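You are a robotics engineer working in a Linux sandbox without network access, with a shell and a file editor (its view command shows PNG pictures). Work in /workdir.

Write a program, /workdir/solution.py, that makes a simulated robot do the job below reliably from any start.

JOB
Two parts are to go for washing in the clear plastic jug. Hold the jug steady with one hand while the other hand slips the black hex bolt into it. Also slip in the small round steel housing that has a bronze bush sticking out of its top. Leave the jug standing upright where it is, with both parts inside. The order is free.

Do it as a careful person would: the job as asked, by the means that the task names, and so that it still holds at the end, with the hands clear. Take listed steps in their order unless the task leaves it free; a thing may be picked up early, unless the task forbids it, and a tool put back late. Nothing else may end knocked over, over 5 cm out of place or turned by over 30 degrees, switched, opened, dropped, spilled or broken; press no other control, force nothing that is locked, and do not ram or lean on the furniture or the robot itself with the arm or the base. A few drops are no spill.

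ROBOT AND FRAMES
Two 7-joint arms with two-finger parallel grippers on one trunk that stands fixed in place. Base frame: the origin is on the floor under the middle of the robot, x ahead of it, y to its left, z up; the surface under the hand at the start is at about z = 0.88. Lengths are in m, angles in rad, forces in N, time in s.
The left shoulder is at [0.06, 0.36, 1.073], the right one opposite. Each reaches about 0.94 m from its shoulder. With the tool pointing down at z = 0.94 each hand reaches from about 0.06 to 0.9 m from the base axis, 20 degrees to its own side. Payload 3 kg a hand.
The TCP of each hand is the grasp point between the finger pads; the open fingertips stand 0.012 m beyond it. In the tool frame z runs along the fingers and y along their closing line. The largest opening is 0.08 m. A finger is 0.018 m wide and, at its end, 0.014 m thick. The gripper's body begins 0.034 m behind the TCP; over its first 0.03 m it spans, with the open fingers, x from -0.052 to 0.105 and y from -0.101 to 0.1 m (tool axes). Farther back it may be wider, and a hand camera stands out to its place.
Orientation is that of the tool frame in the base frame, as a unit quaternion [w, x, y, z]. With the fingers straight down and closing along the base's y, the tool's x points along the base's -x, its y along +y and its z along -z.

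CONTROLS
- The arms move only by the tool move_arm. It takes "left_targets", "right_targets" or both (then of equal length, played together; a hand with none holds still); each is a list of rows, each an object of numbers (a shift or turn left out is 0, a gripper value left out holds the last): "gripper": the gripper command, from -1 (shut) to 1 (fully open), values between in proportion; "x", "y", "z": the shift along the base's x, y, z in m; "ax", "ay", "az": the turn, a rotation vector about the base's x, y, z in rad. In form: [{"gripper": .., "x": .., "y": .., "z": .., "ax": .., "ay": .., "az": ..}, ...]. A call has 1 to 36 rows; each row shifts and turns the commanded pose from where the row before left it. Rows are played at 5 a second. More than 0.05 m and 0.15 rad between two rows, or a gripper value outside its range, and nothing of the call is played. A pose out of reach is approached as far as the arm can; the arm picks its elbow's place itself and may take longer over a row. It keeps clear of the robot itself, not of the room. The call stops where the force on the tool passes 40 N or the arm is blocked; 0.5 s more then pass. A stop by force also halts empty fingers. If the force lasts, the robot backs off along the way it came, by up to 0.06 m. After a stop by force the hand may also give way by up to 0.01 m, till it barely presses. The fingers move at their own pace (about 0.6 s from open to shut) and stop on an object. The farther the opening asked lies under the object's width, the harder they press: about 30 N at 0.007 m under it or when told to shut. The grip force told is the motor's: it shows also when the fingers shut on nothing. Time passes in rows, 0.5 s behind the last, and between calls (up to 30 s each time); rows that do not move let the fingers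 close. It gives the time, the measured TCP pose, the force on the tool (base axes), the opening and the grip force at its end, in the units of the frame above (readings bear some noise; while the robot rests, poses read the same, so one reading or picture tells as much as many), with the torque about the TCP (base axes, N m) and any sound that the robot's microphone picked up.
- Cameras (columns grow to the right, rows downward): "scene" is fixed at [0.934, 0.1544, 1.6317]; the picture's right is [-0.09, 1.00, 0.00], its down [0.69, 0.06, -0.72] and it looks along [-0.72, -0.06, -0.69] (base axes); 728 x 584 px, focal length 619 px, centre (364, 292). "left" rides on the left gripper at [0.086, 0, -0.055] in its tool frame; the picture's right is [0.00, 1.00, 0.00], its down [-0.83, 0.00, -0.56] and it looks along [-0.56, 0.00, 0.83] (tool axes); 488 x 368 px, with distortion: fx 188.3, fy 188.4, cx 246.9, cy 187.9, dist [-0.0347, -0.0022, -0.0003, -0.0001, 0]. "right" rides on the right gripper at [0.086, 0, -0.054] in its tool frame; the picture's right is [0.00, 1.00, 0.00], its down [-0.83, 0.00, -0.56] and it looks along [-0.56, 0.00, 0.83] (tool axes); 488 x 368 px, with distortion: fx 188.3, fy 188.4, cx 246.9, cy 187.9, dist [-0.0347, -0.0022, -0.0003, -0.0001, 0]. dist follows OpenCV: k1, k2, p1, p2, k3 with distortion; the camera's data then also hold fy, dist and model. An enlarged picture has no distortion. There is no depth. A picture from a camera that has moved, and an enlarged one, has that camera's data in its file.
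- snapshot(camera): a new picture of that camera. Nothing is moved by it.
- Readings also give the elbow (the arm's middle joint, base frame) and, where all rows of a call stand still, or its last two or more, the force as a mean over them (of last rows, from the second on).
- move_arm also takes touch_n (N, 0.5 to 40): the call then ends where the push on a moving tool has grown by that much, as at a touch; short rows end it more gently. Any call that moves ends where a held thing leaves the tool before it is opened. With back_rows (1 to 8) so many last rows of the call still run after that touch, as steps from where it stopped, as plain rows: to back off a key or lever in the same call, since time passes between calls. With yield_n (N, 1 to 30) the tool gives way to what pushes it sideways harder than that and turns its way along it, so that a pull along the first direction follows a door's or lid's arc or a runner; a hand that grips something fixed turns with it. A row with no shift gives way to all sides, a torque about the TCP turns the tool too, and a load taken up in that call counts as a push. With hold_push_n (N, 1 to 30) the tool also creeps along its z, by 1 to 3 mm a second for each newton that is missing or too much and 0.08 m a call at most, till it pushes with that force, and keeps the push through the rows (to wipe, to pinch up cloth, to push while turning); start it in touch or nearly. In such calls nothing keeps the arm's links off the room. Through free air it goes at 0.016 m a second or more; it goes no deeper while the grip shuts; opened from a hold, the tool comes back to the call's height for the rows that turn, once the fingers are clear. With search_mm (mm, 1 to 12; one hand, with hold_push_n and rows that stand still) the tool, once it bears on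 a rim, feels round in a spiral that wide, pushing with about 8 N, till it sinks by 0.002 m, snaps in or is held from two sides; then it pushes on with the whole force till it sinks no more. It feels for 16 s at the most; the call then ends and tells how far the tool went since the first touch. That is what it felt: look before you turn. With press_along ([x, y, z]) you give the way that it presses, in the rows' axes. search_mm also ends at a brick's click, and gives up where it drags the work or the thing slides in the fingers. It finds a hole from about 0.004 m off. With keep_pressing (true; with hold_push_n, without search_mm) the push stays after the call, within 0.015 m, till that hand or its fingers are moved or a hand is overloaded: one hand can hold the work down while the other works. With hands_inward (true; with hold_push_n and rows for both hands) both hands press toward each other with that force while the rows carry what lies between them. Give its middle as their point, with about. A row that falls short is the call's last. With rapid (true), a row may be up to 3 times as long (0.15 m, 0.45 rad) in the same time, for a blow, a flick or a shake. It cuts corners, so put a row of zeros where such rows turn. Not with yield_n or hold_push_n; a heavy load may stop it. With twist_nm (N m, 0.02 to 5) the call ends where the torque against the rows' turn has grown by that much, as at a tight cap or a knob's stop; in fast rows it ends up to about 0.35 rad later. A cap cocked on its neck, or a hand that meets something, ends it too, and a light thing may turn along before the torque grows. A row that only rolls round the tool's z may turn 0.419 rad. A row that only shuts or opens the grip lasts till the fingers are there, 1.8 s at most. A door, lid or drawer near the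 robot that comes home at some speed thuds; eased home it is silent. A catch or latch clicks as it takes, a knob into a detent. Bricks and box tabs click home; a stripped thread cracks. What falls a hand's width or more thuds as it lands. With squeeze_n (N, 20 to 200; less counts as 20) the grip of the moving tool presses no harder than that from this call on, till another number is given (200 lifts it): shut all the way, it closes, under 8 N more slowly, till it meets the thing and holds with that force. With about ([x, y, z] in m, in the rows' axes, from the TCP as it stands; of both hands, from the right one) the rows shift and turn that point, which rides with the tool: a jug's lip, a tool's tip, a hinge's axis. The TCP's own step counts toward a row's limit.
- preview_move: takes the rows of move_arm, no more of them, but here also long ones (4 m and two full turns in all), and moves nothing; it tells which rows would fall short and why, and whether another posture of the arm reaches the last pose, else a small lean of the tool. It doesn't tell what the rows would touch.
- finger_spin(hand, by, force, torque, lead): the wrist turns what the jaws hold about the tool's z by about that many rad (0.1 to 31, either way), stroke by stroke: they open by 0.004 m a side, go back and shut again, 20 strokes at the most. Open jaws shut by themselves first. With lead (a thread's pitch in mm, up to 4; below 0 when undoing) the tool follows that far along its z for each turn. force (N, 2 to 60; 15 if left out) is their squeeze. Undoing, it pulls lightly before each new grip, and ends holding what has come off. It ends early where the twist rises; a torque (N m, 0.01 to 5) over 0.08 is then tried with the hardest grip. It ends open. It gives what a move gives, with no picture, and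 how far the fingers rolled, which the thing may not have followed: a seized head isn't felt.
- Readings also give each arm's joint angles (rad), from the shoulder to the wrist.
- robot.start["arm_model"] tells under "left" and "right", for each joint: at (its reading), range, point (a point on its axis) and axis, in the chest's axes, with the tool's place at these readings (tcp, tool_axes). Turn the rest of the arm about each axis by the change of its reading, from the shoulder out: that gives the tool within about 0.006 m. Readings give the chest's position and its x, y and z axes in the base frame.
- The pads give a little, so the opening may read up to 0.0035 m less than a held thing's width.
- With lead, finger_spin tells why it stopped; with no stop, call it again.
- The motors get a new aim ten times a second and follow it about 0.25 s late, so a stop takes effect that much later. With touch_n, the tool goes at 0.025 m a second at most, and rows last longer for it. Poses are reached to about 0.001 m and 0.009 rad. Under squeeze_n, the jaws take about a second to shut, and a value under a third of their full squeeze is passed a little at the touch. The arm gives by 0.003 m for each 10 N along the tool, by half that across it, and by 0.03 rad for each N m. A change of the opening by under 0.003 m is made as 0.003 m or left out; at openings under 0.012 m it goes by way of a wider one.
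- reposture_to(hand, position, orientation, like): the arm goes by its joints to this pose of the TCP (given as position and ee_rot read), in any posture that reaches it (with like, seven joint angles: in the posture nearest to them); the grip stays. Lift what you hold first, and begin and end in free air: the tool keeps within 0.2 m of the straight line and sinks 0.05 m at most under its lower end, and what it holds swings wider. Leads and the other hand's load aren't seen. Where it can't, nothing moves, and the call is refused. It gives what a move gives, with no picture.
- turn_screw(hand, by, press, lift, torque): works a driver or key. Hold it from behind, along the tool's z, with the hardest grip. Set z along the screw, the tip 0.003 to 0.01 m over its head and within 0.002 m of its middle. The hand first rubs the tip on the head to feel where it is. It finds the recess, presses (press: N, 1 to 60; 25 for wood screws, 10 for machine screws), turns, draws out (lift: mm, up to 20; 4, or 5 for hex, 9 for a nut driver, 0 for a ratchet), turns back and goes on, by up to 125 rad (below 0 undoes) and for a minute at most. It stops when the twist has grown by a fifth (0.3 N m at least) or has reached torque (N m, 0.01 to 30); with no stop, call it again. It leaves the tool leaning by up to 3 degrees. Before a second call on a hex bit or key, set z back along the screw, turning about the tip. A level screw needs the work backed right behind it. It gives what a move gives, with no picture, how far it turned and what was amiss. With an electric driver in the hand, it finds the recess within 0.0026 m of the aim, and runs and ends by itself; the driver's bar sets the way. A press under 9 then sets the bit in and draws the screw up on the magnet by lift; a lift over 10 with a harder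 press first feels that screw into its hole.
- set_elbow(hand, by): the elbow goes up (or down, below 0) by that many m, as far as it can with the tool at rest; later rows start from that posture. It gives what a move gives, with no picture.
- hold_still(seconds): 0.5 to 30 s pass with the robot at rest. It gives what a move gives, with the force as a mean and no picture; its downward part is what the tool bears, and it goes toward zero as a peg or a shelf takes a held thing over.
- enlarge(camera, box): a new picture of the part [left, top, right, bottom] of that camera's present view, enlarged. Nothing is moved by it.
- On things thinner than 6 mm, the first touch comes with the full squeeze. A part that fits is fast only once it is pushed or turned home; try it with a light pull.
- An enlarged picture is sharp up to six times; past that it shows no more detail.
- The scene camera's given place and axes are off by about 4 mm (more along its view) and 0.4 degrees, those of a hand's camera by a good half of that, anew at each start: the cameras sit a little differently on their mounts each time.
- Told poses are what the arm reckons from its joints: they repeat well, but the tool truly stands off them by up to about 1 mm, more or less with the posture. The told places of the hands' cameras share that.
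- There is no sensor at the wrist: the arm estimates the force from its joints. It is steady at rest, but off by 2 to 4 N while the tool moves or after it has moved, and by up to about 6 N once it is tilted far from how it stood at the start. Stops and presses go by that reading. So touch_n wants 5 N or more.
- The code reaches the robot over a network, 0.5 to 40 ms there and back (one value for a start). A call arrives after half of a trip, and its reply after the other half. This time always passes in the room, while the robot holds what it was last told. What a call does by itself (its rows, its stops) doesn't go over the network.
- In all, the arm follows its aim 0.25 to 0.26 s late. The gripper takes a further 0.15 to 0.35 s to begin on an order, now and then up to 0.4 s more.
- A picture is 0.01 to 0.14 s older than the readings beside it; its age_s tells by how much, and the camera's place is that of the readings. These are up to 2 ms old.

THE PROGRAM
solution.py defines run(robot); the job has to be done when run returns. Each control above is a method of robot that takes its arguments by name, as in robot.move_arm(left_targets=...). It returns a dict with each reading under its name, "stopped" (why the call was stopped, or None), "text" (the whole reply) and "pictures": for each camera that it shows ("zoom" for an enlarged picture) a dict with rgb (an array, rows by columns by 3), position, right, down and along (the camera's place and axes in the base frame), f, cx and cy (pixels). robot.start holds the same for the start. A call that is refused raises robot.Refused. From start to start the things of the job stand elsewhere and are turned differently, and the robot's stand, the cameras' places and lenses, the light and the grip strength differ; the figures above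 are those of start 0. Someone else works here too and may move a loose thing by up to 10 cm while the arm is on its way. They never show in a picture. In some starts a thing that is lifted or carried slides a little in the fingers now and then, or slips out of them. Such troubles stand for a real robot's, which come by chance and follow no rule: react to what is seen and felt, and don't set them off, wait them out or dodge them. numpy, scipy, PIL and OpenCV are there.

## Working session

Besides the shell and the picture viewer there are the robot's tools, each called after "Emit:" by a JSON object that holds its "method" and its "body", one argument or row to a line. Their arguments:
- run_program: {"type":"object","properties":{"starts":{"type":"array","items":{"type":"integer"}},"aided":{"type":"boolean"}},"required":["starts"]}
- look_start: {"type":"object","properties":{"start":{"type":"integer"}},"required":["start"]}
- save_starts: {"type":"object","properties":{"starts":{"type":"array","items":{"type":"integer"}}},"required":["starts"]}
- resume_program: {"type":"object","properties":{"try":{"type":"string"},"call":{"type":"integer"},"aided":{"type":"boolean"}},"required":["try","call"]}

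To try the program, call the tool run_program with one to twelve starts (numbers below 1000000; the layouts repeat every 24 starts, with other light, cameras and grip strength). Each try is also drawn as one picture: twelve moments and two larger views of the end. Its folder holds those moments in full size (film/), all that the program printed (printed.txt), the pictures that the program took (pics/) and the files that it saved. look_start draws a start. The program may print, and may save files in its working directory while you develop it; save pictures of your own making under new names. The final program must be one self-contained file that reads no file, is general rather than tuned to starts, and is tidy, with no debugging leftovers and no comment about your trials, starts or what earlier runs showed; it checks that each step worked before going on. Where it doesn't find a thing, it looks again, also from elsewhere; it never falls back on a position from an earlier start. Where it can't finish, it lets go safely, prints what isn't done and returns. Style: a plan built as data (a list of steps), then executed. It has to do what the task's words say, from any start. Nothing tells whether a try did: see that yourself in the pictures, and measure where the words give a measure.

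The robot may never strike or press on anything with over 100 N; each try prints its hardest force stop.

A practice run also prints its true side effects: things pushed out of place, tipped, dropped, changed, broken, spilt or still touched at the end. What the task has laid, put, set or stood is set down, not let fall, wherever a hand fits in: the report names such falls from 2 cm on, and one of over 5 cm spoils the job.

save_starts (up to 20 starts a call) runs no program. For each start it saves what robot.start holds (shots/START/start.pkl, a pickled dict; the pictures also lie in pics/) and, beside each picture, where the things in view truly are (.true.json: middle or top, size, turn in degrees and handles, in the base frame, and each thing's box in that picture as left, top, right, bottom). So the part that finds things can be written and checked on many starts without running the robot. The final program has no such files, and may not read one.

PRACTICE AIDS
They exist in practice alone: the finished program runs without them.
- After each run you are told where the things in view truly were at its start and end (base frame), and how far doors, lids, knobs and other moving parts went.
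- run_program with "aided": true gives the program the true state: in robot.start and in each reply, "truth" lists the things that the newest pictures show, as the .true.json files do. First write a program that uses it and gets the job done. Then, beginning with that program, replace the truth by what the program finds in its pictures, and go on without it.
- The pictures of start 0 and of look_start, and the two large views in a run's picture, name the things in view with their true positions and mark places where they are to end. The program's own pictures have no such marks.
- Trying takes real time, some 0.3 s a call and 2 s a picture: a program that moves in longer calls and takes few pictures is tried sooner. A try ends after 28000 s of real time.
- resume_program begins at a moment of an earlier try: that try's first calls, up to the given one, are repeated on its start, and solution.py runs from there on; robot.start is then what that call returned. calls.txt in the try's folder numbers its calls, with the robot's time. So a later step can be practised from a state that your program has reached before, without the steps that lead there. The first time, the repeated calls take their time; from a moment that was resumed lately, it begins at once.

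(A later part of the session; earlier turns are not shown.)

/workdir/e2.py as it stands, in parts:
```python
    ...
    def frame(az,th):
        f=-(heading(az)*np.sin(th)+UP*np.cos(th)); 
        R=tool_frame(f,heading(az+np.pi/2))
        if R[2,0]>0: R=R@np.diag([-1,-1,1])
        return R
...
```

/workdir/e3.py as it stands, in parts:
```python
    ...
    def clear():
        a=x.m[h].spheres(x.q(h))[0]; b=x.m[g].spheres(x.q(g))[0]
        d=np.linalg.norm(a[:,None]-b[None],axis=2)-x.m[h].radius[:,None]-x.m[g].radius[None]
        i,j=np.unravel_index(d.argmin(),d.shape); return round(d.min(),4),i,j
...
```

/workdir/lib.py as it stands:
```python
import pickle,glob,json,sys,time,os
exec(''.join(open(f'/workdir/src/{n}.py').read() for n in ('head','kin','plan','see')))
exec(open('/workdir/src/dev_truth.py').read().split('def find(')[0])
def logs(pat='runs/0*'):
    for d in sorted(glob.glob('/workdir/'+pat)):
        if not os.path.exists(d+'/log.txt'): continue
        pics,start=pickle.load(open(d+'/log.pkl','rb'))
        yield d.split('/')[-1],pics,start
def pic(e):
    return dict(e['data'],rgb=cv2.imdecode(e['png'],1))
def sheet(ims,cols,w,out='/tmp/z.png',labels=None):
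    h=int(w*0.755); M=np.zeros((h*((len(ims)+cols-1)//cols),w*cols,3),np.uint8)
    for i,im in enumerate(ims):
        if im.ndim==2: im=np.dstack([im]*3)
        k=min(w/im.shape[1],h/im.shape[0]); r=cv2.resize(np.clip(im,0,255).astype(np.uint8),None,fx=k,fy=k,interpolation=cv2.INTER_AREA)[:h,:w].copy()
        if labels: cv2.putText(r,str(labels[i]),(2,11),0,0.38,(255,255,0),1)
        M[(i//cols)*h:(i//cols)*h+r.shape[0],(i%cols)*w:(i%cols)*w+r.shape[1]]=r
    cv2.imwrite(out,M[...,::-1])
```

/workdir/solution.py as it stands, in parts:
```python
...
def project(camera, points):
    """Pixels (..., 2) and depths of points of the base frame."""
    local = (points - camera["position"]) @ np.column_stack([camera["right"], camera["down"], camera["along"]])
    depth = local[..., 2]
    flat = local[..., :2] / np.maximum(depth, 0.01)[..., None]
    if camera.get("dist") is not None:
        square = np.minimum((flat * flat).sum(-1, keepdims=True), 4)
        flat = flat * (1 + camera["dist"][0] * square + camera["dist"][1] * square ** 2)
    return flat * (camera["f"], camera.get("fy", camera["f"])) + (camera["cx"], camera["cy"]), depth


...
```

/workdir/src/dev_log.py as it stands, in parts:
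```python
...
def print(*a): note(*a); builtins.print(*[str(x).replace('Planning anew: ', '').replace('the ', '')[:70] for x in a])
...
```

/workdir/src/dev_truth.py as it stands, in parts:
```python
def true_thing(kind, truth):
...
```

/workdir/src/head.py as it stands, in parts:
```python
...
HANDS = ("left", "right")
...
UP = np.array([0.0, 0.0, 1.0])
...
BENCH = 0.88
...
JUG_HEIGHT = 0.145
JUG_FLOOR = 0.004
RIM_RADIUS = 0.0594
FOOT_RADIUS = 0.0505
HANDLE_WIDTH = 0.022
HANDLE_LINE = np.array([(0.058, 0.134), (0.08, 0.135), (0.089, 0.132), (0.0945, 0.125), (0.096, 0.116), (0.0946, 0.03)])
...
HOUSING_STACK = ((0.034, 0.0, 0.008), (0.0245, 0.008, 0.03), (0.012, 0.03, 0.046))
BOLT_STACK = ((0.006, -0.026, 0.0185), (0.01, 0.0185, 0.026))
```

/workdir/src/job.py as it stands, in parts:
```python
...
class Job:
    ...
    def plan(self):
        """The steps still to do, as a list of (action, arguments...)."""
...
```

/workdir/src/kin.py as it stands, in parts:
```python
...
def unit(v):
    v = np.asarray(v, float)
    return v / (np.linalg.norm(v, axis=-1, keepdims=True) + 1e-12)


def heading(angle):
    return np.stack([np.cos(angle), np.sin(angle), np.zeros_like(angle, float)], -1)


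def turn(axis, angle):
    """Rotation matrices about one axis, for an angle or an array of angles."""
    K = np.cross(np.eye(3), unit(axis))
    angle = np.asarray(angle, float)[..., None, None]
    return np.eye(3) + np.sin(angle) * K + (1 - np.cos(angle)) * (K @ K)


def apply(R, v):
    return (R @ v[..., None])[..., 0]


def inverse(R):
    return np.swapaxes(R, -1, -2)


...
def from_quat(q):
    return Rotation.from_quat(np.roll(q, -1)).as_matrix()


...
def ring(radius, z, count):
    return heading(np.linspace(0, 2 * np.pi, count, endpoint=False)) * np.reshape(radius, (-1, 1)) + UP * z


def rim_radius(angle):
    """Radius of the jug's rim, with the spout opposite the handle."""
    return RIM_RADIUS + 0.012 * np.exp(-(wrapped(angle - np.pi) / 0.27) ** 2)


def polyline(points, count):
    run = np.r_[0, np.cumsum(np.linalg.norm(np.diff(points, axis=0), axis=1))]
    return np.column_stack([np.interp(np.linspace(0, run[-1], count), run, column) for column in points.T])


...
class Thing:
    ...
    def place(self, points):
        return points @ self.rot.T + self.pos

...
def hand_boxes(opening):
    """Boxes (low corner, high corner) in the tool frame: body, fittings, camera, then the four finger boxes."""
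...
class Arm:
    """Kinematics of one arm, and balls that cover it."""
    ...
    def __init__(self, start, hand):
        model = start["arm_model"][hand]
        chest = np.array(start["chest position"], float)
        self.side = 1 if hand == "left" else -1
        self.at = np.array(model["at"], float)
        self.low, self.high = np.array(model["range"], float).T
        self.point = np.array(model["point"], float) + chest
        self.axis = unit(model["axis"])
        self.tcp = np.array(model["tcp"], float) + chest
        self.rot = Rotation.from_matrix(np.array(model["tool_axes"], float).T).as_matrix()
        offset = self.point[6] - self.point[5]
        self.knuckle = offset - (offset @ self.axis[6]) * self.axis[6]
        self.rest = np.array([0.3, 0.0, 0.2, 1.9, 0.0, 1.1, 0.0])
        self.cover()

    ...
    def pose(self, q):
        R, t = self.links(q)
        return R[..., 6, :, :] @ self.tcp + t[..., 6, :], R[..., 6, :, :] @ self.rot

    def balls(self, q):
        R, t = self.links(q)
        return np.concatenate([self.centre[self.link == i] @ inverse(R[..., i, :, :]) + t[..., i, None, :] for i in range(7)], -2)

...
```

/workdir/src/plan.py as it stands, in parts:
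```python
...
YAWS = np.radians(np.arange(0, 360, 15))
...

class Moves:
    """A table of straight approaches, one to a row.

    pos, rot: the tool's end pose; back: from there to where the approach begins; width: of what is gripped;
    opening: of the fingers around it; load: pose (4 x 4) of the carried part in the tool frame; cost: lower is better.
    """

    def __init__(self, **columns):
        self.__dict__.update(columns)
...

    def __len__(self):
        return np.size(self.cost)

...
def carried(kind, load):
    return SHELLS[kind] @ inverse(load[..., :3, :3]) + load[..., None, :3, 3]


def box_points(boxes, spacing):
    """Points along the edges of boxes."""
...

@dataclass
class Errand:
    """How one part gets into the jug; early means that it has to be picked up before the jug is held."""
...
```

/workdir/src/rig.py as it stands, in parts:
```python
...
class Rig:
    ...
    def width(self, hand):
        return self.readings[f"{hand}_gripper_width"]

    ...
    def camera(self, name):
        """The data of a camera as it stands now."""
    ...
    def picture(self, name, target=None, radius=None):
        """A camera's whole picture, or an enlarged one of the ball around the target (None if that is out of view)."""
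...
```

View /tmp/z.png

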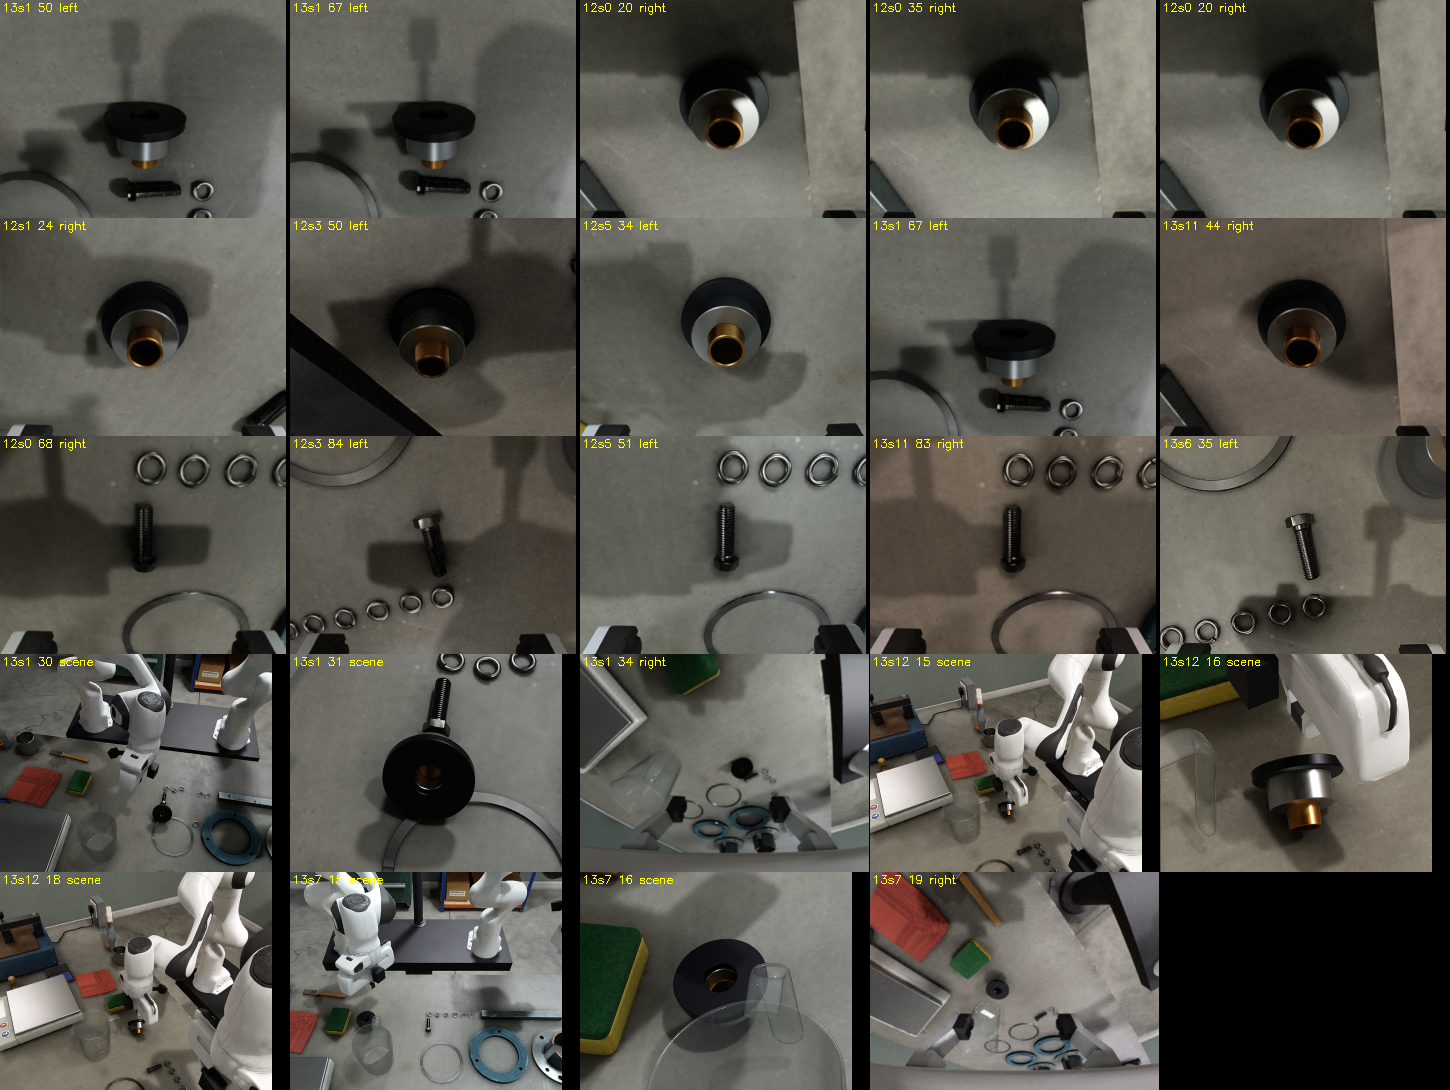

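```bash
cd /workdir; python3 - <<'E'
p=open('src/plan.py').read()
old=p[p.index('class Moves:'):p.index('    def __len__(self):')]
new='''class Moves(Table):
    """A table of straight approaches, one to a row.

    pos, rot: the tool's end pose; back: from there to where the approach begins; width: of what is gripped;
    opening: of the fingers around it; load: pose (4 x 4) of the carried part in the tool frame; cost: lower is better.
    """

'''
p=p.replace(old,new)
open('src/plan.py','w').write(p)
p=open('src/kin.py').read()
p=p.replace('''@dataclass
class Thing:''','''class Table:
    """Named arrays of equal length."""

    def __init__(self, **columns):
        self.__dict__.update(columns)

    @classmethod
    def of(cls, rows):
        return cls(**{name: np.array([row[name] for row in rows]) for name in rows[0]})

    @classmethod
    def joined(cls, tables):
        return cls(**{name: np.concatenate([vars(t)[name] for t in tables]) for name in vars(tables[0])})

    def __getitem__(self, index):
        return type(self)(**{name: column[index] for name, column in vars(self).items()})


@dataclass
class Thing:''')
open('src/kin.py','w').write(p)
E
cat > src/see.py <<'E'


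# ---------------------------------------------------------------- seeing

EDGE, DARK, AROUND, BRONZE = range(4)
SLANTS = 12


def project(camera, points):
    """Pixels (..., 2) and depths of points of the base frame."""
    local = (points - camera["position"]) @ np.column_stack([camera["right"], camera["down"], camera["along"]])
    depth = local[..., 2]
    flat = local[..., :2] / np.maximum(depth, 0.01)[..., None]
    if camera.get("dist") is not None:
        square = np.minimum((flat * flat).sum(-1, keepdims=True), 4)
        flat = flat * (1 + camera["dist"][0] * square + camera["dist"][1] * square ** 2)
    return flat * (camera["f"], camera.get("fy", camera["f"])) + (camera["cx"], camera["cy"]), depth


def marks(centre, along, cue=EDGE, weight=1.0, radius=0.0, side=1.0, slope=0.0, spread=np.zeros(3)):
    """Places on a model that show a cue. With a radius they lie on one side of a tube's silhouette, as seen by the camera."""
    count = len(centre)
    vectors = dict(centre=centre, along=unit(along), spread=spread)
    numbers = dict(weight=weight, radius=radius, side=side, slope=slope)
    return Table(cue=np.full(count, cue), **{name: np.broadcast_to(v, (count, 3)) for name, v in vectors.items()},
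                 **{name: np.broadcast_to(v, count)[:, None] for name, v in numbers.items()})


def circle_marks(radius, z, count, cue=EDGE, weight=1.0):
    points = ring(radius, z, count)
    return marks(points, np.roll(points, -1, 0) - np.roll(points, 1, 0), cue, weight)


def tube_marks(centre, along, radius, **options):
    return Table.joined([marks(centre, along, radius=radius, side=side, **options) for side in (1, -1)])


def wall_marks(radius, low, high, count, slope=0.0, **options):
    z = low + (np.arange(count) + 0.5) * (high - low) / count
    return tube_marks(np.outer(z, UP), UP, radius + slope * z, slope=slope, **options)


def jug_marks():
    handle = np.insert(polyline(HANDLE_LINE, 22), 1, 0, axis=1)
    return Table.joined([
        circle_marks(rim_radius(np.linspace(0, 2 * np.pi, 64, endpoint=False)), JUG_HEIGHT, 64),
        circle_marks(FOOT_RADIUS - 0.0025, JUG_FLOOR, 32, weight=0.8),
        wall_marks(FOOT_RADIUS, 0, JUG_HEIGHT, 16, slope=(RIM_RADIUS - FOOT_RADIUS) / JUG_HEIGHT),
        tube_marks(handle, np.gradient(handle, axis=0), 0.0045, spread=np.array([0, HANDLE_WIDTH / 2 - 0.0045, 0]))])


def housing_marks():
    (flange, _, step), (boss, _, shoulder), (bush, _, top) = HOUSING_STACK
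    return Table.joined([
        circle_marks(flange, 0, 28), circle_marks(flange, step, 28), circle_marks(boss, shoulder, 24),
        circle_marks(bush, top, 14), circle_marks(bush, 0, 14, weight=0.5),
        wall_marks(flange, 0, step, 1), wall_marks(boss, step, shoulder, 3), wall_marks(bush, shoulder, top, 3),
        circle_marks(0.0295, step, 12, DARK), circle_marks(0.023, 0, 12, DARK), circle_marks(flange, step / 2, 12, DARK),
        circle_marks(flange + 0.007, step / 2, 14, AROUND),
        circle_marks(bush, (shoulder + top) / 2, 10, BRONZE), circle_marks(bush - 0.001, top, 8, BRONZE)])


def bolt_marks():
    (shank, tip, neck), (head, _, end) = BOLT_STACK
    return Table.joined([
        wall_marks(shank, tip, neck, 12), wall_marks(head, neck, end, 2),
        circle_marks(shank, tip, 10, weight=0.8), circle_marks(head, neck, 12, weight=0.5), circle_marks(head, end, 12),
        *[circle_marks(shank, z, 5, DARK) for z in np.linspace(tip + 0.004, neck - 0.003, 6)],
        circle_marks(head, (neck + end) / 2, 8, DARK),
        wall_marks(shank + 0.005, tip, neck - 0.004, 5, cue=AROUND), marks(np.outer((tip - 0.008, end + 0.01), UP), UP, AROUND, 2.0)])


MARKS = {"jug": jug_marks(), "housing": housing_marks(), "bolt": bolt_marks()}
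STACKS = {"jug": (), "housing": HOUSING_STACK, "bolt": BOLT_STACK}


def trace(table, stack, eye):
    """Where the marks lie in the model's frame for each place (n, 3) of the eye, and how much each counts from there."""
    sight = eye[:, None] - table.centre
    height = (sight * table.along).sum(-1, keepdims=True)
    toward = sight - height * table.along
    distance = np.linalg.norm(toward, axis=-1, keepdims=True) + 1e-9
    across = np.cross(table.along, toward) * table.side / distance
    lean = np.minimum((table.radius + table.slope * height) / distance, 1)
    points = table.centre + table.radius * (across * np.sqrt(np.maximum(1 - lean ** 2, 0)) + toward * lean / distance)
    points += table.spread * np.sign((across * table.spread).sum(-1, keepdims=True))
    weight = (table.weight * (lean < 1) * distance / np.hypot(distance, height))[..., 0]
    (x, y, z), (dx, dy, dz) = np.moveaxis(points, -1, 0), np.moveaxis(sight + 1e-9, -1, 0)
    nearest = -(x * dx + y * dy) / (dx * dx + dy * dy)
    for radius, low, high in stack:
        a, b = (low + 0.0003 - z) / dz, (high - 0.0003 - z) / dz
        first, last = np.maximum(np.minimum(a, b), 0), np.maximum(a, b)
        t = np.clip(nearest, first, last)
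        weight *= (last <= 0) | (np.hypot(x + t * dx, y + t * dy) > radius - 0.0005)
    return points, weight


class View:
    """A picture prepared for matching: brightness, edges by their slant, bronze colour, and where the robot hides it."""

    def __init__(self, picture, hidden=()):
        self.camera = picture
        colour = np.log(cv2.GaussianBlur(picture["rgb"].astype(np.float32), (0, 0), 0.7) + 10)
        self.bright = colour.mean(-1)
        self.tint = colour - self.bright[..., None]
        self.tint -= np.median(self.tint, (0, 1))
        red, green, blue = np.moveaxis(self.tint, -1, 0)
        self.bronze = np.clip(np.minimum((red - blue - 0.25) / 0.3, (green - blue) / 0.1), 0, 1) * (red - green > 0.1)
        gx, gy = cv2.Scharr(self.bright, -1, 1, 0), cv2.Scharr(self.bright, -1, 0, 1)
        xx, yy, xy = (cv2.GaussianBlur(v, (0, 0), 1.0) for v in (gx * gx, gy * gy, gx * gy))
        scale = xx + yy + 3 * np.median(xx + yy) + 1e-6
        self.edges = [((xx - yy) * np.cos(a) + 2 * xy * np.sin(a)) / scale for a in np.arange(SLANTS) * 2 * np.pi / SLANTS]
        self.clear = np.ones(self.bright.shape, np.uint8)
        for points in hidden:
            pixels, depth = project(picture, points)
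            if np.mean(depth > 0.015) > 0.9:
                cv2.fillConvexPoly(self.clear, cv2.convexHull(np.clip(pixels[depth > 0.015], -9999, 9999).astype(np.int32)), 0)
        self.clear[[0, -1]] = self.clear[:, [0, -1]] = 0
        self.spread_edges = {}

    def cells(self, points):
        """Rows and columns of points; those outside the picture come to lie on its border, which is never clear."""
        pixels, depth = project(self.camera, points)
        pixels = np.clip(pixels * (depth > 0.02)[..., None], 0, np.array(self.clear.shape[::-1]) - 1).astype(np.intp)
        return pixels[..., 1], pixels[..., 0]

    def pixels_per_metre(self, points):
        return self.camera["f"] / max(np.median(project(self.camera, points)[1]), 0.1)

    def edges_within(self, reach):
        """For each slant, how well the best edge within that many pixels fits it, less what fits the opposite slant."""
        if reach not in self.spread_edges:
            disc = cv2.getStructuringElement(cv2.MORPH_ELLIPSE, (2 * reach + 1,) * 2)
            best = np.array([cv2.dilate(np.maximum(edge, 0) ** 2, disc) for edge in self.edges])
            self.spread_edges[reach] = best - 0.4 * np.roll(best, SLANTS // 2, 0)
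        return self.spread_edges[reach]

    def score(self, kind, pos, rot, slack, table=None):
        """How well the picture bears out each pose (pos: n x 3, rot: n x 3 x 3), to within slack."""
        table = table or MARKS[kind]
        points, weight = trace(table, STACKS[kind], apply(inverse(rot), self.camera["position"] - pos))
        points = points @ inverse(rot) + pos[:, None]
        rows, columns = self.cells(points)
        seen = weight * self.clear[rows, columns]

        def mean(cue, values, doubt=0.0):
            share = seen * (table.cue == cue)
            return (share * values).sum(1) / (share.sum(1) + doubt + 1e-6)

        step = project(self.camera, points + 0.002 * table.along @ inverse(rot))[0] - project(self.camera, points)[0]
        slant = np.rint((np.arctan2(step[..., 1], step[..., 0]) / np.pi + 0.5) * SLANTS).astype(int) % SLANTS
        edges = self.edges_within(int(slack * self.pixels_per_metre(pos) + 0.4))[slant, rows, columns]
        score = mean(EDGE, edges, 0.3 * ((weight - seen) * (table.cue == EDGE)).sum(1))
        if kind == "jug":
            return score
        bright = self.bright[rows, columns]
        contrast = mean(DARK, np.clip((mean(AROUND, bright)[:, None] - bright) / 0.6, -1, 1), 0.5)
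        bronze = mean(BRONZE, 2 * self.bronze[rows, columns] - 0.7, 3.0)
        return 0.7 * score + 0.3 * contrast + 0.2 * bronze


def resting(kind, slope):
    """Height of a part's origin and its orientation as it rests on the bench with its axis at this slope, pointing along x."""
    rot = turn(np.eye(3)[1], np.pi / 2 - slope)
    return -min(z * np.sin(slope) - r * np.cos(slope) for r, *ends in STACKS[kind] for z in ends), rot


def attitudes(kind):
    """The ways a thing can rest: offset of its origin from the bench point under its middle, orientation, and whether its turn shows."""
    if kind == "jug":
        return Table.of([dict(offset=np.zeros(3), rot=turn(UP, yaw), turns=True) for yaw in np.radians(np.arange(0, 360, 7.5))])
    ways = [(0.07, yaw) for yaw in YAWS] if kind == "bolt" else [(-0.408, yaw) for yaw in YAWS] + [(np.pi / 2, 0), (-np.pi / 2, 0)]
    rows = []
    for slope, yaw in ways:
        height, rot = resting(kind, slope)
        rot = turn(UP, yaw) @ rot
        rows.append(dict(offset=UP * height - MIDDLES[kind] * rot[:, 2] * (1 - UP), rot=rot, turns=abs(slope) < 1))
    return Table.of(rows)


MIDDLES = {"jug": 0.0, "housing": 0.012, "bolt": 0.0}
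ATTITUDES = {kind: attitudes(kind) for kind in MARKS}
GRID = {"jug": 0.006, "housing": 0.005, "bolt": 0.004}
JUG_BODY = Table.joined([circle_marks(RIM_RADIUS, JUG_HEIGHT, 28), circle_marks(FOOT_RADIUS, JUG_FLOOR, 12),
                         wall_marks(FOOT_RADIUS, 0, JUG_HEIGHT, 5, slope=(RIM_RADIUS - FOOT_RADIUS) / JUG_HEIGHT)])


def in_batches(function, *columns):
    return np.concatenate([function(*(c[i:i + 1500] for c in columns)) for i in range(0, len(columns[0]), 1500)])


def leaders(places, scores, apart, count):
    """Indices of the best places that lie apart from each other."""
    scores, chosen = np.array(scores, float), []
    while len(chosen) < count and np.isfinite(scores).any():
        chosen.append(scores.argmax())
        scores[np.linalg.norm(places - places[chosen[-1]], axis=1) < apart] = -np.inf
    return chosen


def promising(view, kind, places):
    """The bench points that are worth trying: under a round outline for the jug, at a small dark patch for a part."""
    rise = UP * {"jug": 0.08, "housing": 0.008, "bolt": 0.008}[kind]
    places = places[view.clear[view.cells(places + rise)] > 0]
    if not len(places):
        return places
    if kind == "jug":
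        merit = in_batches(lambda p: view.score(kind, p, np.tile(np.eye(3), (len(p), 1, 1)), 0.7 * GRID[kind], JUG_BODY), places)
        return places[leaders(places, merit, 0.001, max(len(places) // 150, 30))]
    size, near = (int(metres * view.pixels_per_metre(places)) | 1 for metres in ((0.09, 0.04) if kind == "housing" else (0.03, 0.008)))
    dent = cv2.morphologyEx(view.bright, cv2.MORPH_BLACKHAT, np.ones((size, size), np.uint8)) * view.clear
    merit = cv2.blur(np.clip(dent - 0.25, 0, 0.7), (near, near))[view.cells(places + rise)]
    return places[np.argsort(-merit)[:min(max(len(places) // 40, 150), (merit > 0.03).sum())]]


def polish(view, kind, pos, rot, turns):
    """The best pose near a rough one, with its score."""
    for step in GRID[kind] * np.array([0.5, 0.25, 0.1]):
        spin = turn(UP, np.arange(-2, 3) * step / {"jug": 0.07, "housing": 0.025, "bolt": 0.02}[kind] if turns else np.zeros(1))
        shifts = step * np.array(list(product(range(-2, 3), range(-2, 3), (0,))))
        poses, rots = np.repeat(pos + shifts, len(spin), 0), np.tile(spin @ rot, (len(shifts), 1, 1))
        scores = view.score(kind, poses, rots, 0.7 * step)
        pos, rot = poses[scores.argmax()], rots[scores.argmax()]
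    return scores.max(), Thing(kind, pos, rot)


def matches(view, kind, low, high, floor=BENCH, count=4):
    """The best poses of a thing that rests between two corners (x, y) of the bench, as (score, thing), best first."""
    axes = [np.arange(a, b, GRID[kind]) for a, b in zip(low, high)]
    places = promising(view, kind, np.stack(np.meshgrid(*axes, floor), -1).reshape(-1, 3))
    if not len(places):
        return []
    ways = ATTITUDES[kind]
    ways, places = ways[np.tile(np.arange(len(ways.rot)), len(places))], np.repeat(places, len(ways.rot), 0)
    pos = places + ways.offset
    scores = in_batches(lambda p, r: view.score(kind, p, r, 0.7 * GRID[kind]), pos, ways.rot)
    pointing = ways.rot[:, :, 0 if kind == "jug" else 2]
    chosen = leaders(np.column_stack([places, 0.025 * pointing]), scores, 0.02, 2 * count)
    return sorted((polish(view, kind, pos[i], ways.rot[i], ways.turns[i]) for i in chosen), key=lambda match: -match[0])
E
cat >> lib.py <<'E'
def hidden_for(arms,q,pose,width,held,camera):
    out=[]; sphere=unit(np.array([v for v in product((-1,0,1),repeat=3) if any(v)]))
    for h in HANDS:
        arm=arms[h]; pos,rot=pose[h]; n=arm.arm_balls-3
        out+=[c+r*sphere for c,r in zip(arm.balls(q[h])[:n+(0 if camera==h else 3)],arm.radius)]
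        boxes=hand_boxes(width[h])+np.array([[-0.003],[0.003]])
        out+=[box_points([b],0.02)@rot.T+pos for b in (boxes[[0,5,6,7,8]] if camera==h else boxes)]
        if h in held and held[h][0]!='jug': out.append(1.1*carried(held[h][0],held[h][1]['load'])@rot.T+pos)
    return out
def view_of(e,arms): return View(pic(e),hidden_for(arms,e['q'],e['pose'],e['width'],e['held'],e['camera']))
def start_views(st):
    arms={h:Arm(st,h) for h in HANDS}; q={h:np.array(st[h+'_joint angles']) for h in HANDS}; pose={h:(np.array(st[h+'_position']),from_quat(st[h+'_ee_rot'])) for h in HANDS}
    return {c:View(p,hidden_for(arms,q,pose,{h:0.08 for h in HANDS},{},c)) for c,p in st['pictures'].items()}
def err(a,b):
    ax=0 if a.kind=='jug' else 2
    return 1000*np.linalg.norm((a.pos-b.pos)[:2]),np.degrees(np.arccos(np.clip(a.rot[:,ax]@b.rot[:,ax],-1,1)))
def draw(view,t,im=None,col=(0,255,0)):
    im=(view.camera['rgb']*(0.5+0.5*view.clear[...,None])*1.5).clip(0,255).astype(np.uint8) if im is None else im
    P,w=trace(MARKS[t.kind],STACKS[t.kind],((view.camera['position']-t.pos)@t.rot)[None]); px=project(view.camera,t.place(P[0]))[0]
    for (u,v),ww,c in zip(px,w[0],MARKS[t.kind].cue):
        if ww>0.1 and c==EDGE and abs(u)+abs(v)<9999: cv2.circle(im,(int(u),int(v)),1,col,-1)
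    return im
E
cat > tclose.py <<'E'
exec(open('/workdir/lib.py').read())
kind=sys.argv[1]; pat=sys.argv[2] if len(sys.argv)>2 else 'runs/0*'; R=[]; bad=[]
for n,pics,st in logs(pat):
    arms={h:Arm(st,h) for h in HANDS}; cnt=0
    for e in pics:
        if e['name']!='zoom' or not e['tag'].endswith(kind): continue
        t=true_thing(kind,e['truth'])
        if t is None: continue
        cnt+=1
        if cnt>9: break
        v=view_of(e,arms); t0=time.time(); c=t.pos[:2]+0.0013
        m=matches(v,kind,c-0.04,c+0.04)
        if not m: print(n,e['n'],'none'); continue
        d,a=err(m[0][1],t); false=max([s for s,u in m if err(u,t)[0]>15 or err(u,t)[1]>25],default=0)
        R.append((e['camera']=='scene',m[0][0],false,d,a,time.time()-t0))
        if d>(14 if e['camera']=='scene' else 5) or a>(4 if kind=='jug' else 8) or m[0][0]-false<0.02: bad.append((draw(v,m[0][1]),f"{n[1:3]}s{n[9:]} {e['n']} {m[0][0]:.2f}/{false:.2f} {d:.0f}mm {a:.0f}d"))
R=np.array(R); np.set_printoptions(precision=2,suppress=True,linewidth=150)
for sc in (0,1):
    r=R[R[:,0]==sc]; print('scene' if sc else 'hand',len(r))
    for i,nm in enumerate(['score','false','mm','deg','s']): print('  ',nm,np.percentile(r[:,i+1],[0,5,25,50,75,95,100]))
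print(len(bad),'bad')
if bad: sheet([b[0] for b in bad[:12]],4,340,f'/tmp/{kind}.png',labels=[b[1] for b in bad[:12]])
E
export OMP_NUM_THREADS=1 OPENBLAS_NUM_THREADS=1; (python3 tclose.py jug > /tmp/a.txt 2>&1 & (python3 tclose.py housing; python3 tclose.py bolt) > /tmp/b.txt 2>&1; wait); cat /tmp/a.txt /tmp/b.txt
```

```text
hand 82
   score [0.2  0.22 0.33 0.38 0.42 0.46 0.48]
   false [0.2  0.22 0.28 0.32 0.36 0.41 0.46]
   mm [ 0.42  0.85  1.38  2.16  3.24  6.7  20.82]
   deg [  0.     0.     0.28   0.69   1.63  54.51 141.67]
   s [0.21 0.22 0.23 0.25 0.25 0.28 0.3 ]
scene 31
   score [0.57 0.6  0.61 0.68 0.73 0.74 0.74]
   false [0.41 0.42 0.43 0.49 0.53 0.54 0.57]
   mm [ 1.24  2.77  4.24  5.53  7.3   8.59 12.15]
   deg [0.   0.   0.47 0.74 0.96 1.24 1.46]
   s [0.46 0.47 0.5  0.53 0.59 0.7  0.84]
25 bad
hand 29
   score [0.76 0.81 0.88 0.93 1.01 1.07 1.1 ]
   false [0.36 0.37 0.4  0.45 0.52 0.56 0.6 ]
   mm [0.3  0.6  1.28 1.7  2.59 4.93 6.25]
   deg [0.   0.   0.   0.   0.   0.67 1.13]
   s [0.54 0.55 0.59 0.64 0.7  0.75 0.81]
scene 43
   score [0.62 0.7  0.77 0.85 1.04 1.08 1.12]
   false [0.32 0.36 0.48 0.54 0.62 0.68 0.72]
   mm [ 1.95  2.04  5.49  7.97  9.53 10.23 10.82]
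   deg [0.   0.   0.   0.   0.   2.13 9.63]
   s [1.08 1.21 1.28 1.37 1.51 1.75 1.93]
3 bad
hand 11
   score [0.42 0.48 0.57 0.73 0.79 0.81 0.82]
   false [0.38 0.4  0.48 0.53 0.55 0.58 0.59]
   mm [0.99 1.16 1.84 2.1  3.3  4.23 4.36]
   deg [0.15 0.15 0.15 0.15 0.15 2.15 4.15]
   s [0.3  0.3  0.31 0.33 0.34 0.35 0.36]
scene 31
   score [0.56 0.59 0.66 0.71 0.77 0.78 0.79]
   false [0.48 0.49 0.54 0.58 0.58 0.61 0.62]
   mm [ 2.32  3.16  4.16  7.41  9.65  9.65 13.39]
   deg [  0.15   0.15   0.15   0.72   0.72  86.81 171.97]
   s [0.7  0.7  0.74 0.78 0.83 0.89 0.96]
2 bad
```

View /tmp/jug.png

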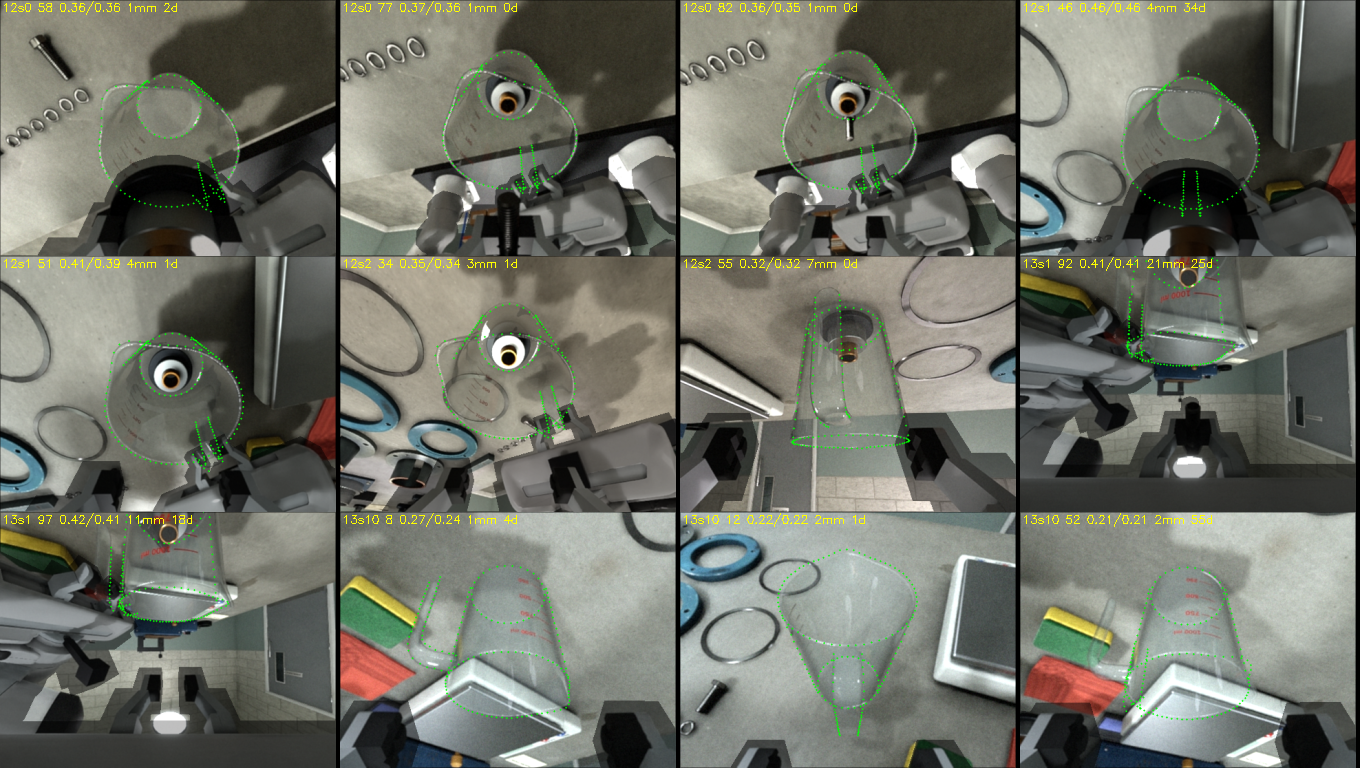

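```bash
cd /workdir; python3 - <<'E'
p=open('src/see.py').read()
old=p[p.index("        gx, gy = cv2.Scharr"):p.index("        self.clear = np.ones")]
new='''        energy = np.array([sum(cv2.filter2D(self.bright, -1, kernel) ** 2 for kernel in pair) for pair in EDGE_FILTERS])
        level = energy.mean(0)
        self.edges = np.maximum(energy - level, 0) / (energy + KL * level + KN * np.median(level))
'''
p=p.replace(old,new)
p=p.replace("cv2.dilate(np.maximum(edge, 0) ** 2, disc)","cv2.dilate(edge, disc)")
p=p.replace("best - 0.4 * np.roll","best - KO * np.roll")
p=p.replace('''class View:''','''import os
KL, KN, KO, SA, SL = (float(v) for v in os.environ.get("K", "0,3,0.4,1.0,3.5").split(","))


def edge_filters(angle):
    """Kernels that answer to a step and to a thin line whose normal lies at this angle."""
    y, x = np.mgrid[-12:13, -12:13]
    across, along = (x * np.cos(angle) + y * np.sin(angle)) / SA, (y * np.cos(angle) - x * np.sin(angle)) / SL
    bell = np.exp(-(across ** 2 + along ** 2) / 2)
    kernels = [bell * (shape - (bell * shape).sum() / bell.sum()) for shape in (across, across ** 2)]
    return [(kernel / np.linalg.norm(kernel)).astype(np.float32) for kernel in kernels]


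EDGE_FILTERS = [edge_filters(angle) for angle in np.arange(SLANTS) * np.pi / SLANTS]


class View:''')
old=p[p.index("def polish("):p.index("def matches(")]
new='''def polish(view, kind, pos, rot, turns):
    """The best pose near a rough one, with its score. It may slide a little along the line of sight, as the camera's place is not exact."""
    level, sight = pos[2], unit(pos - view.camera["position"])
    for step in GRID[kind] * np.array([0.5, 0.5, 0.25, 0.25, 0.1]):
        spin = turn(UP, np.array([0, -1, 1, -2, 2]) * step / {"jug": 0.07, "housing": 0.025, "bolt": 0.02}[kind] if turns else np.zeros(1))
        shifts = step * np.array(list(product((0, -1, 1), repeat=3))) @ np.array([(1, 0, 0), (0, 1, 0), 2 * sight])
        poses, rots = np.repeat(pos + shifts, len(spin), 0), np.tile(spin @ rot, (len(shifts), 1, 1))
        scores = view.score(kind, poses, rots, 0.6 * step) - 500 * (poses[:, 2] - level) ** 2
        pos, rot = poses[scores.argmax()], rots[scores.argmax()]
    return scores.max(), Thing(kind, pos, rot)


'''
p=p.replace(old,new)
open('src/see.py','w').write(p)
E
cat > /tmp/sp.py <<'E'
exec(open('/workdir/lib.py').read())
# average edge response on (radius, z) offsets for each rim angle and for foot/handle
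acc={}; N=0
dr=np.arange(-0.008,0.0121,0.001); dz=np.arange(-0.012,0.0121,0.001)
D=np.stack(np.meshgrid(dr,dz),-1).reshape(-1,2)
for n,pics,st in logs():
    arms={h:Arm(st,h) for h in HANDS}; cnt=0
    for e in pics:
        if e['name']!='zoom' or not e['tag'].endswith('jug'): continue
        t=true_thing('jug',e['truth']); cnt+=1
        if t is None or cnt>7: continue
        v=view_of(e,arms); m=matches(v,'jug',t.pos[:2]-0.02,t.pos[:2]+0.02,count=2)
        if not m or err(m[0][1],t)[1]>3: continue
        u=m[0][1]; u.rot=t.rot; E=v.edges_within(0); N+=1
        for key,a,r0,z0 in [(f'rim{d}',np.pi+s*d/100,rim_radius(np.pi+d/100),JUG_HEIGHT) for d in (0,8,16,25,35,50,70,100,200) for s in (1,-1)]+[('foot',a,0.049,0.004) for a in np.arange(12)*0.52]:
            rr=(lambda a:rim_radius(a)-rim_radius(a0)+r0) if key!='foot' else (lambda a:r0); a0=a
            P=[u.place(heading(np.array(b))*(rr(b)+D[:,:1])+UP*(z0+D[:,1:])) for b in (a,a+0.01)]
            s=project(v.camera,P[1])[0]-project(v.camera,P[0])[0]; sl=np.rint((np.arctan2(s[:,1],s[:,0])/np.pi+0.5)*SLANTS).astype(int)%SLANTS
            r,c=v.cells(P[0]); acc[key]=acc.get(key,0)+E[sl,r,c]*v.clear[r,c]
print(N)
for k,a in acc.items(): i=np.argsort(-a)[:3]; print(k,np.round(1000*D[i]).tolist(),np.round(a[i]/N/(12 if k=='foot' else 2),2))
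sheet([cv2.resize((a/a.max()*255).clip(0).reshape(len(dz),-1)[::-1],None,fx=6,fy=6,interpolation=0) for a in acc.values()],5,170,labels=list(acc))
E
export OMP_NUM_THREADS=1 OPENBLAS_NUM_THREADS=1; (python3 tclose.py jug > /tmp/a.txt 2>&1 & python3 /tmp/sp.py; wait); cat /tmp/a.txt
```

```text
98
rim0 [[0.0, 0.0], [-1.0, 1.0], [-1.0, 0.0]] [0.52 0.52 0.51]
rim8 [[0.0, 0.0], [0.0, 1.0], [-1.0, 1.0]] [0.5  0.48 0.47]
rim16 [[1.0, -1.0], [0.0, 0.0], [-1.0, 0.0]] [0.46 0.46 0.46]
rim25 [[0.0, 1.0], [0.0, 0.0], [1.0, 0.0]] [0.52 0.52 0.51]
rim35 [[0.0, 0.0], [1.0, 0.0], [0.0, 1.0]] [0.54 0.52 0.52]
rim50 [[0.0, 0.0], [-1.0, 0.0], [0.0, 1.0]] [0.49 0.48 0.48]
rim70 [[0.0, 0.0], [-1.0, 0.0], [0.0, -1.0]] [0.61 0.58 0.58]
rim100 [[0.0, 0.0], [-1.0, 1.0], [-1.0, 0.0]] [0.59 0.58 0.57]
rim200 [[0.0, 0.0], [0.0, 1.0], [-1.0, 1.0]] [0.56 0.54 0.51]
foot [[-1.0, 0.0], [-1.0, 1.0], [1.0, -3.0]] [0.48 0.48 0.47]
hand 82
   score [0.22 0.4  0.47 0.5  0.54 0.59 0.6 ]
   false [0.22 0.34 0.4  0.42 0.44 0.46 0.48]
   mm [ 0.34  0.68  1.66  2.64  3.88  5.44 23.63]
   deg [ 0.    0.    0.2   0.54  1.04  2.78 16.76]
   s [0.26 0.28 0.29 0.31 0.32 0.35 0.36]
scene 31
   score [0.69 0.69 0.69 0.71 0.73 0.73 0.74]
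   false [0.5  0.51 0.52 0.53 0.53 0.55 0.56]
   mm [1.71 2.56 5.97 6.77 7.35 7.87 8.24]
   deg [0.   0.   0.12 0.49 0.96 1.01 1.59]
   s [0.35 0.36 0.37 0.38 0.41 0.44 0.49]
10 bad
```

View /tmp/z.png

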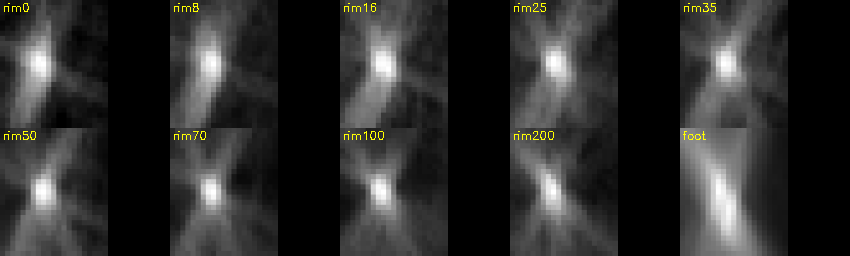

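```bash
cd /workdir; cat > tk.py <<'E'
exec(open('/workdir/lib.py').read())
out=[]
for kind in sys.argv[1:]:
  R=[]
  for n,pics,st in logs():
    arms={h:Arm(st,h) for h in HANDS}; cnt=0
    for e in pics:
        if e['name']!='zoom' or not e['tag'].endswith(kind) or (kind=='jug' and (e['camera']=='scene' or any(v[0]=='jug' for v in e['held'].values()))): continue
        t=true_thing(kind,e['truth'])
        if t is None: continue
        cnt+=1
        if cnt>(6 if kind=='jug' else 3): break
        v=view_of(e,arms); c=t.pos[:2]+0.0013; w=0.08 if kind=='jug' else 0.05
        m=matches(v,kind,c-w,c+w,count=6)
        E=[(s,*err(u,t)) for s,u in m]
        good=max([x for x in E if x[1]<13 and x[2]<10],default=(0,20,20))
        R.append((*good,max([x[0] for x in E if x[1]>(20 if kind!='bolt' else 14)],default=0),max([x[0] for x in E if x[1]<13 and x[2]>25],default=0)))
  R=np.array(R); f=lambda a,q:'/'.join(f'{v:.2f}' for v in np.percentile(a,q))
  out.append(f"{kind} {len(R)} true {f(R[:,0],[0,5,50])} mm {f(R[:,1],[50,95])} deg {f(R[:,2],[50,95])} fpos {f(R[:,3],[50,100])} mpos {f(R[:,0]-R[:,3],[0,5,50])} myaw {f(R[:,0]-R[:,4],[0,5,50])}")
print(os.environ.get('K'),*out,sep='\n   ')
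E
export OMP_NUM_THREADS=1 OPENBLAS_NUM_THREADS=1; printf '%s\n' 0,3,0.4,1.0,3.5 0,1.5,0.4,1.0,3.5 0,6,0.4,1.0,3.5 0,3,0.7,1.0,3.5 0,3,0.4,1.4,3.5 0,3,0.4,1.0,5.5 0,3,0.4,1.4,5.5 0,3,0.1,1.0,3.5 | xargs -P2 -I{} sh -c 'K={} python3 tk.py jug bolt'
```

```text
0,1.5,0.4,1.0,3.5
   jug 38 true 0.42/0.43/0.56 mm 3.16/5.55 deg 0.69/1.44 fpos 0.24/0.47 mpos 0.07/0.11/0.32 myaw 0.04/0.05/0.13
   bolt 30 true 0.00/0.50/0.64 mm 4.28/9.41 deg 0.86/2.49 fpos 0.48/0.58 mpos -0.50/-0.00/0.15 myaw -0.04/0.01/0.12
0,3,0.4,1.0,3.5
   jug 38 true 0.39/0.40/0.54 mm 3.15/5.55 deg 0.63/1.44 fpos 0.22/0.44 mpos 0.07/0.11/0.32 myaw 0.04/0.05/0.12
   bolt 30 true 0.00/0.50/0.64 mm 4.28/9.41 deg 0.86/2.49 fpos 0.47/0.58 mpos -0.49/-0.00/0.15 myaw -0.04/0.01/0.13
0,6,0.4,1.0,3.5
   jug 38 true 0.00/0.35/0.49 mm 3.14/5.74 deg 0.68/1.59 fpos 0.19/0.38 mpos -0.17/0.08/0.29 myaw -0.34/0.04/0.12
   bolt 30 true 0.00/0.50/0.64 mm 4.28/9.44 deg 0.72/2.49 fpos 0.47/0.58 mpos -0.49/-0.00/0.16 myaw -0.04/0.01/0.13
0,3,0.7,1.0,3.5
   jug 38 true 0.38/0.38/0.53 mm 3.05/5.55 deg 0.69/1.44 fpos 0.21/0.43 mpos 0.08/0.11/0.32 myaw 0.04/0.05/0.12
   bolt 30 true 0.00/0.47/0.63 mm 3.93/9.41 deg 0.72/2.49 fpos 0.45/0.56 mpos -0.45/0.01/0.16 myaw -0.04/0.01/0.14
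0,3,0.4,1.4,3.5
   jug 38 true 0.36/0.36/0.49 mm 3.21/4.57 deg 0.69/1.34 fpos 0.21/0.42 mpos 0.02/0.09/0.28 myaw 0.03/0.05/0.10
   bolt 30 true 0.51/0.53/0.64 mm 3.76/9.65 deg 0.72/2.49 fpos 0.47/0.58 mpos -0.04/0.05/0.15 myaw -0.04/0.02/0.13
0,3,0.4,1.0,5.5
   jug 38 true 0.40/0.43/0.56 mm 2.83/5.55 deg 0.69/1.59 fpos 0.22/0.48 mpos 0.04/0.09/0.34 myaw 0.02/0.06/0.13
   bolt 30 true 0.46/0.51/0.67 mm 4.15/9.23 deg 1.00/2.49 fpos 0.50/0.60 mpos -0.09/-0.00/0.15 myaw -0.04/0.01/0.13
0,3,0.4,1.4,5.5
   jug 38 true 0.00/0.38/0.53 mm 3.03/4.27 deg 0.73/2.50 fpos 0.22/0.44 mpos -0.38/0.07/0.31 myaw -0.40/0.03/0.11
   bolt 30 true 0.47/0.55/0.66 mm 3.85/9.65 deg 0.72/1.47 fpos 0.50/0.58 mpos -0.01/0.04/0.15 myaw -0.09/-0.00/0.12
0,3,0.1,1.0,3.5
   jug 38 true 0.30/0.41/0.54 mm 3.15/5.68 deg 0.57/1.45 fpos 0.23/0.45 mpos 0.07/0.10/0.31 myaw -0.07/0.05/0.12
   bolt 30 true 0.51/0.55/0.65 mm 4.44/9.44 deg 0.86/1.86 fpos 0.50/0.60 mpos -0.04/0.04/0.14 myaw -0.04/0.00/0.12
```

```bash
cd /workdir; sed -i 's/"0,3,0.4,1.0,3.5"/"0,1.5,0.5,1.0,4"/' src/see.py; cat > /tmp/b.py <<'E'
exec(open('/workdir/lib.py').read())
kind='bolt'; S=[]
for n,pics,st in logs():
    arms={h:Arm(st,h) for h in HANDS}; cnt=0
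    for e in pics:
        if e['name']!='zoom' or not e['tag'].endswith(kind): continue
        t=true_thing(kind,e['truth']); cnt+=1
        if t is None or cnt>2: continue
        v=view_of(e,arms); c=t.pos[:2]+0.0013; m=matches(v,kind,c-0.05,c+0.05,count=6); E=[(s,*err(u,t),i) for i,(s,u) in enumerate(m)]
        good=max([x for x in E if x[1]<13 and x[2]<10],default=(0,20,20,0)); bad=max([x for x in E if x[1]>14 or x[2]>25])
        im=draw(v,m[bad[3]][1],draw(v,m[good[3]][1]),(255,0,0)); h,w=im.shape[:2]
        S.append((good[0]-bad[0],im[h//6:-h//6,w//6:-w//6],f"{n[1:3]}s{n[9:]} {e['n']} {good[0]:.2f}/{bad[0]:.2f}"))
S.sort(key=lambda s:s[0]); sheet([s[1] for s in S[:8]],4,340,labels=[s[2] for s in S[:8]])
E
python3 /tmp/b.py
```

```text
(no output)
```

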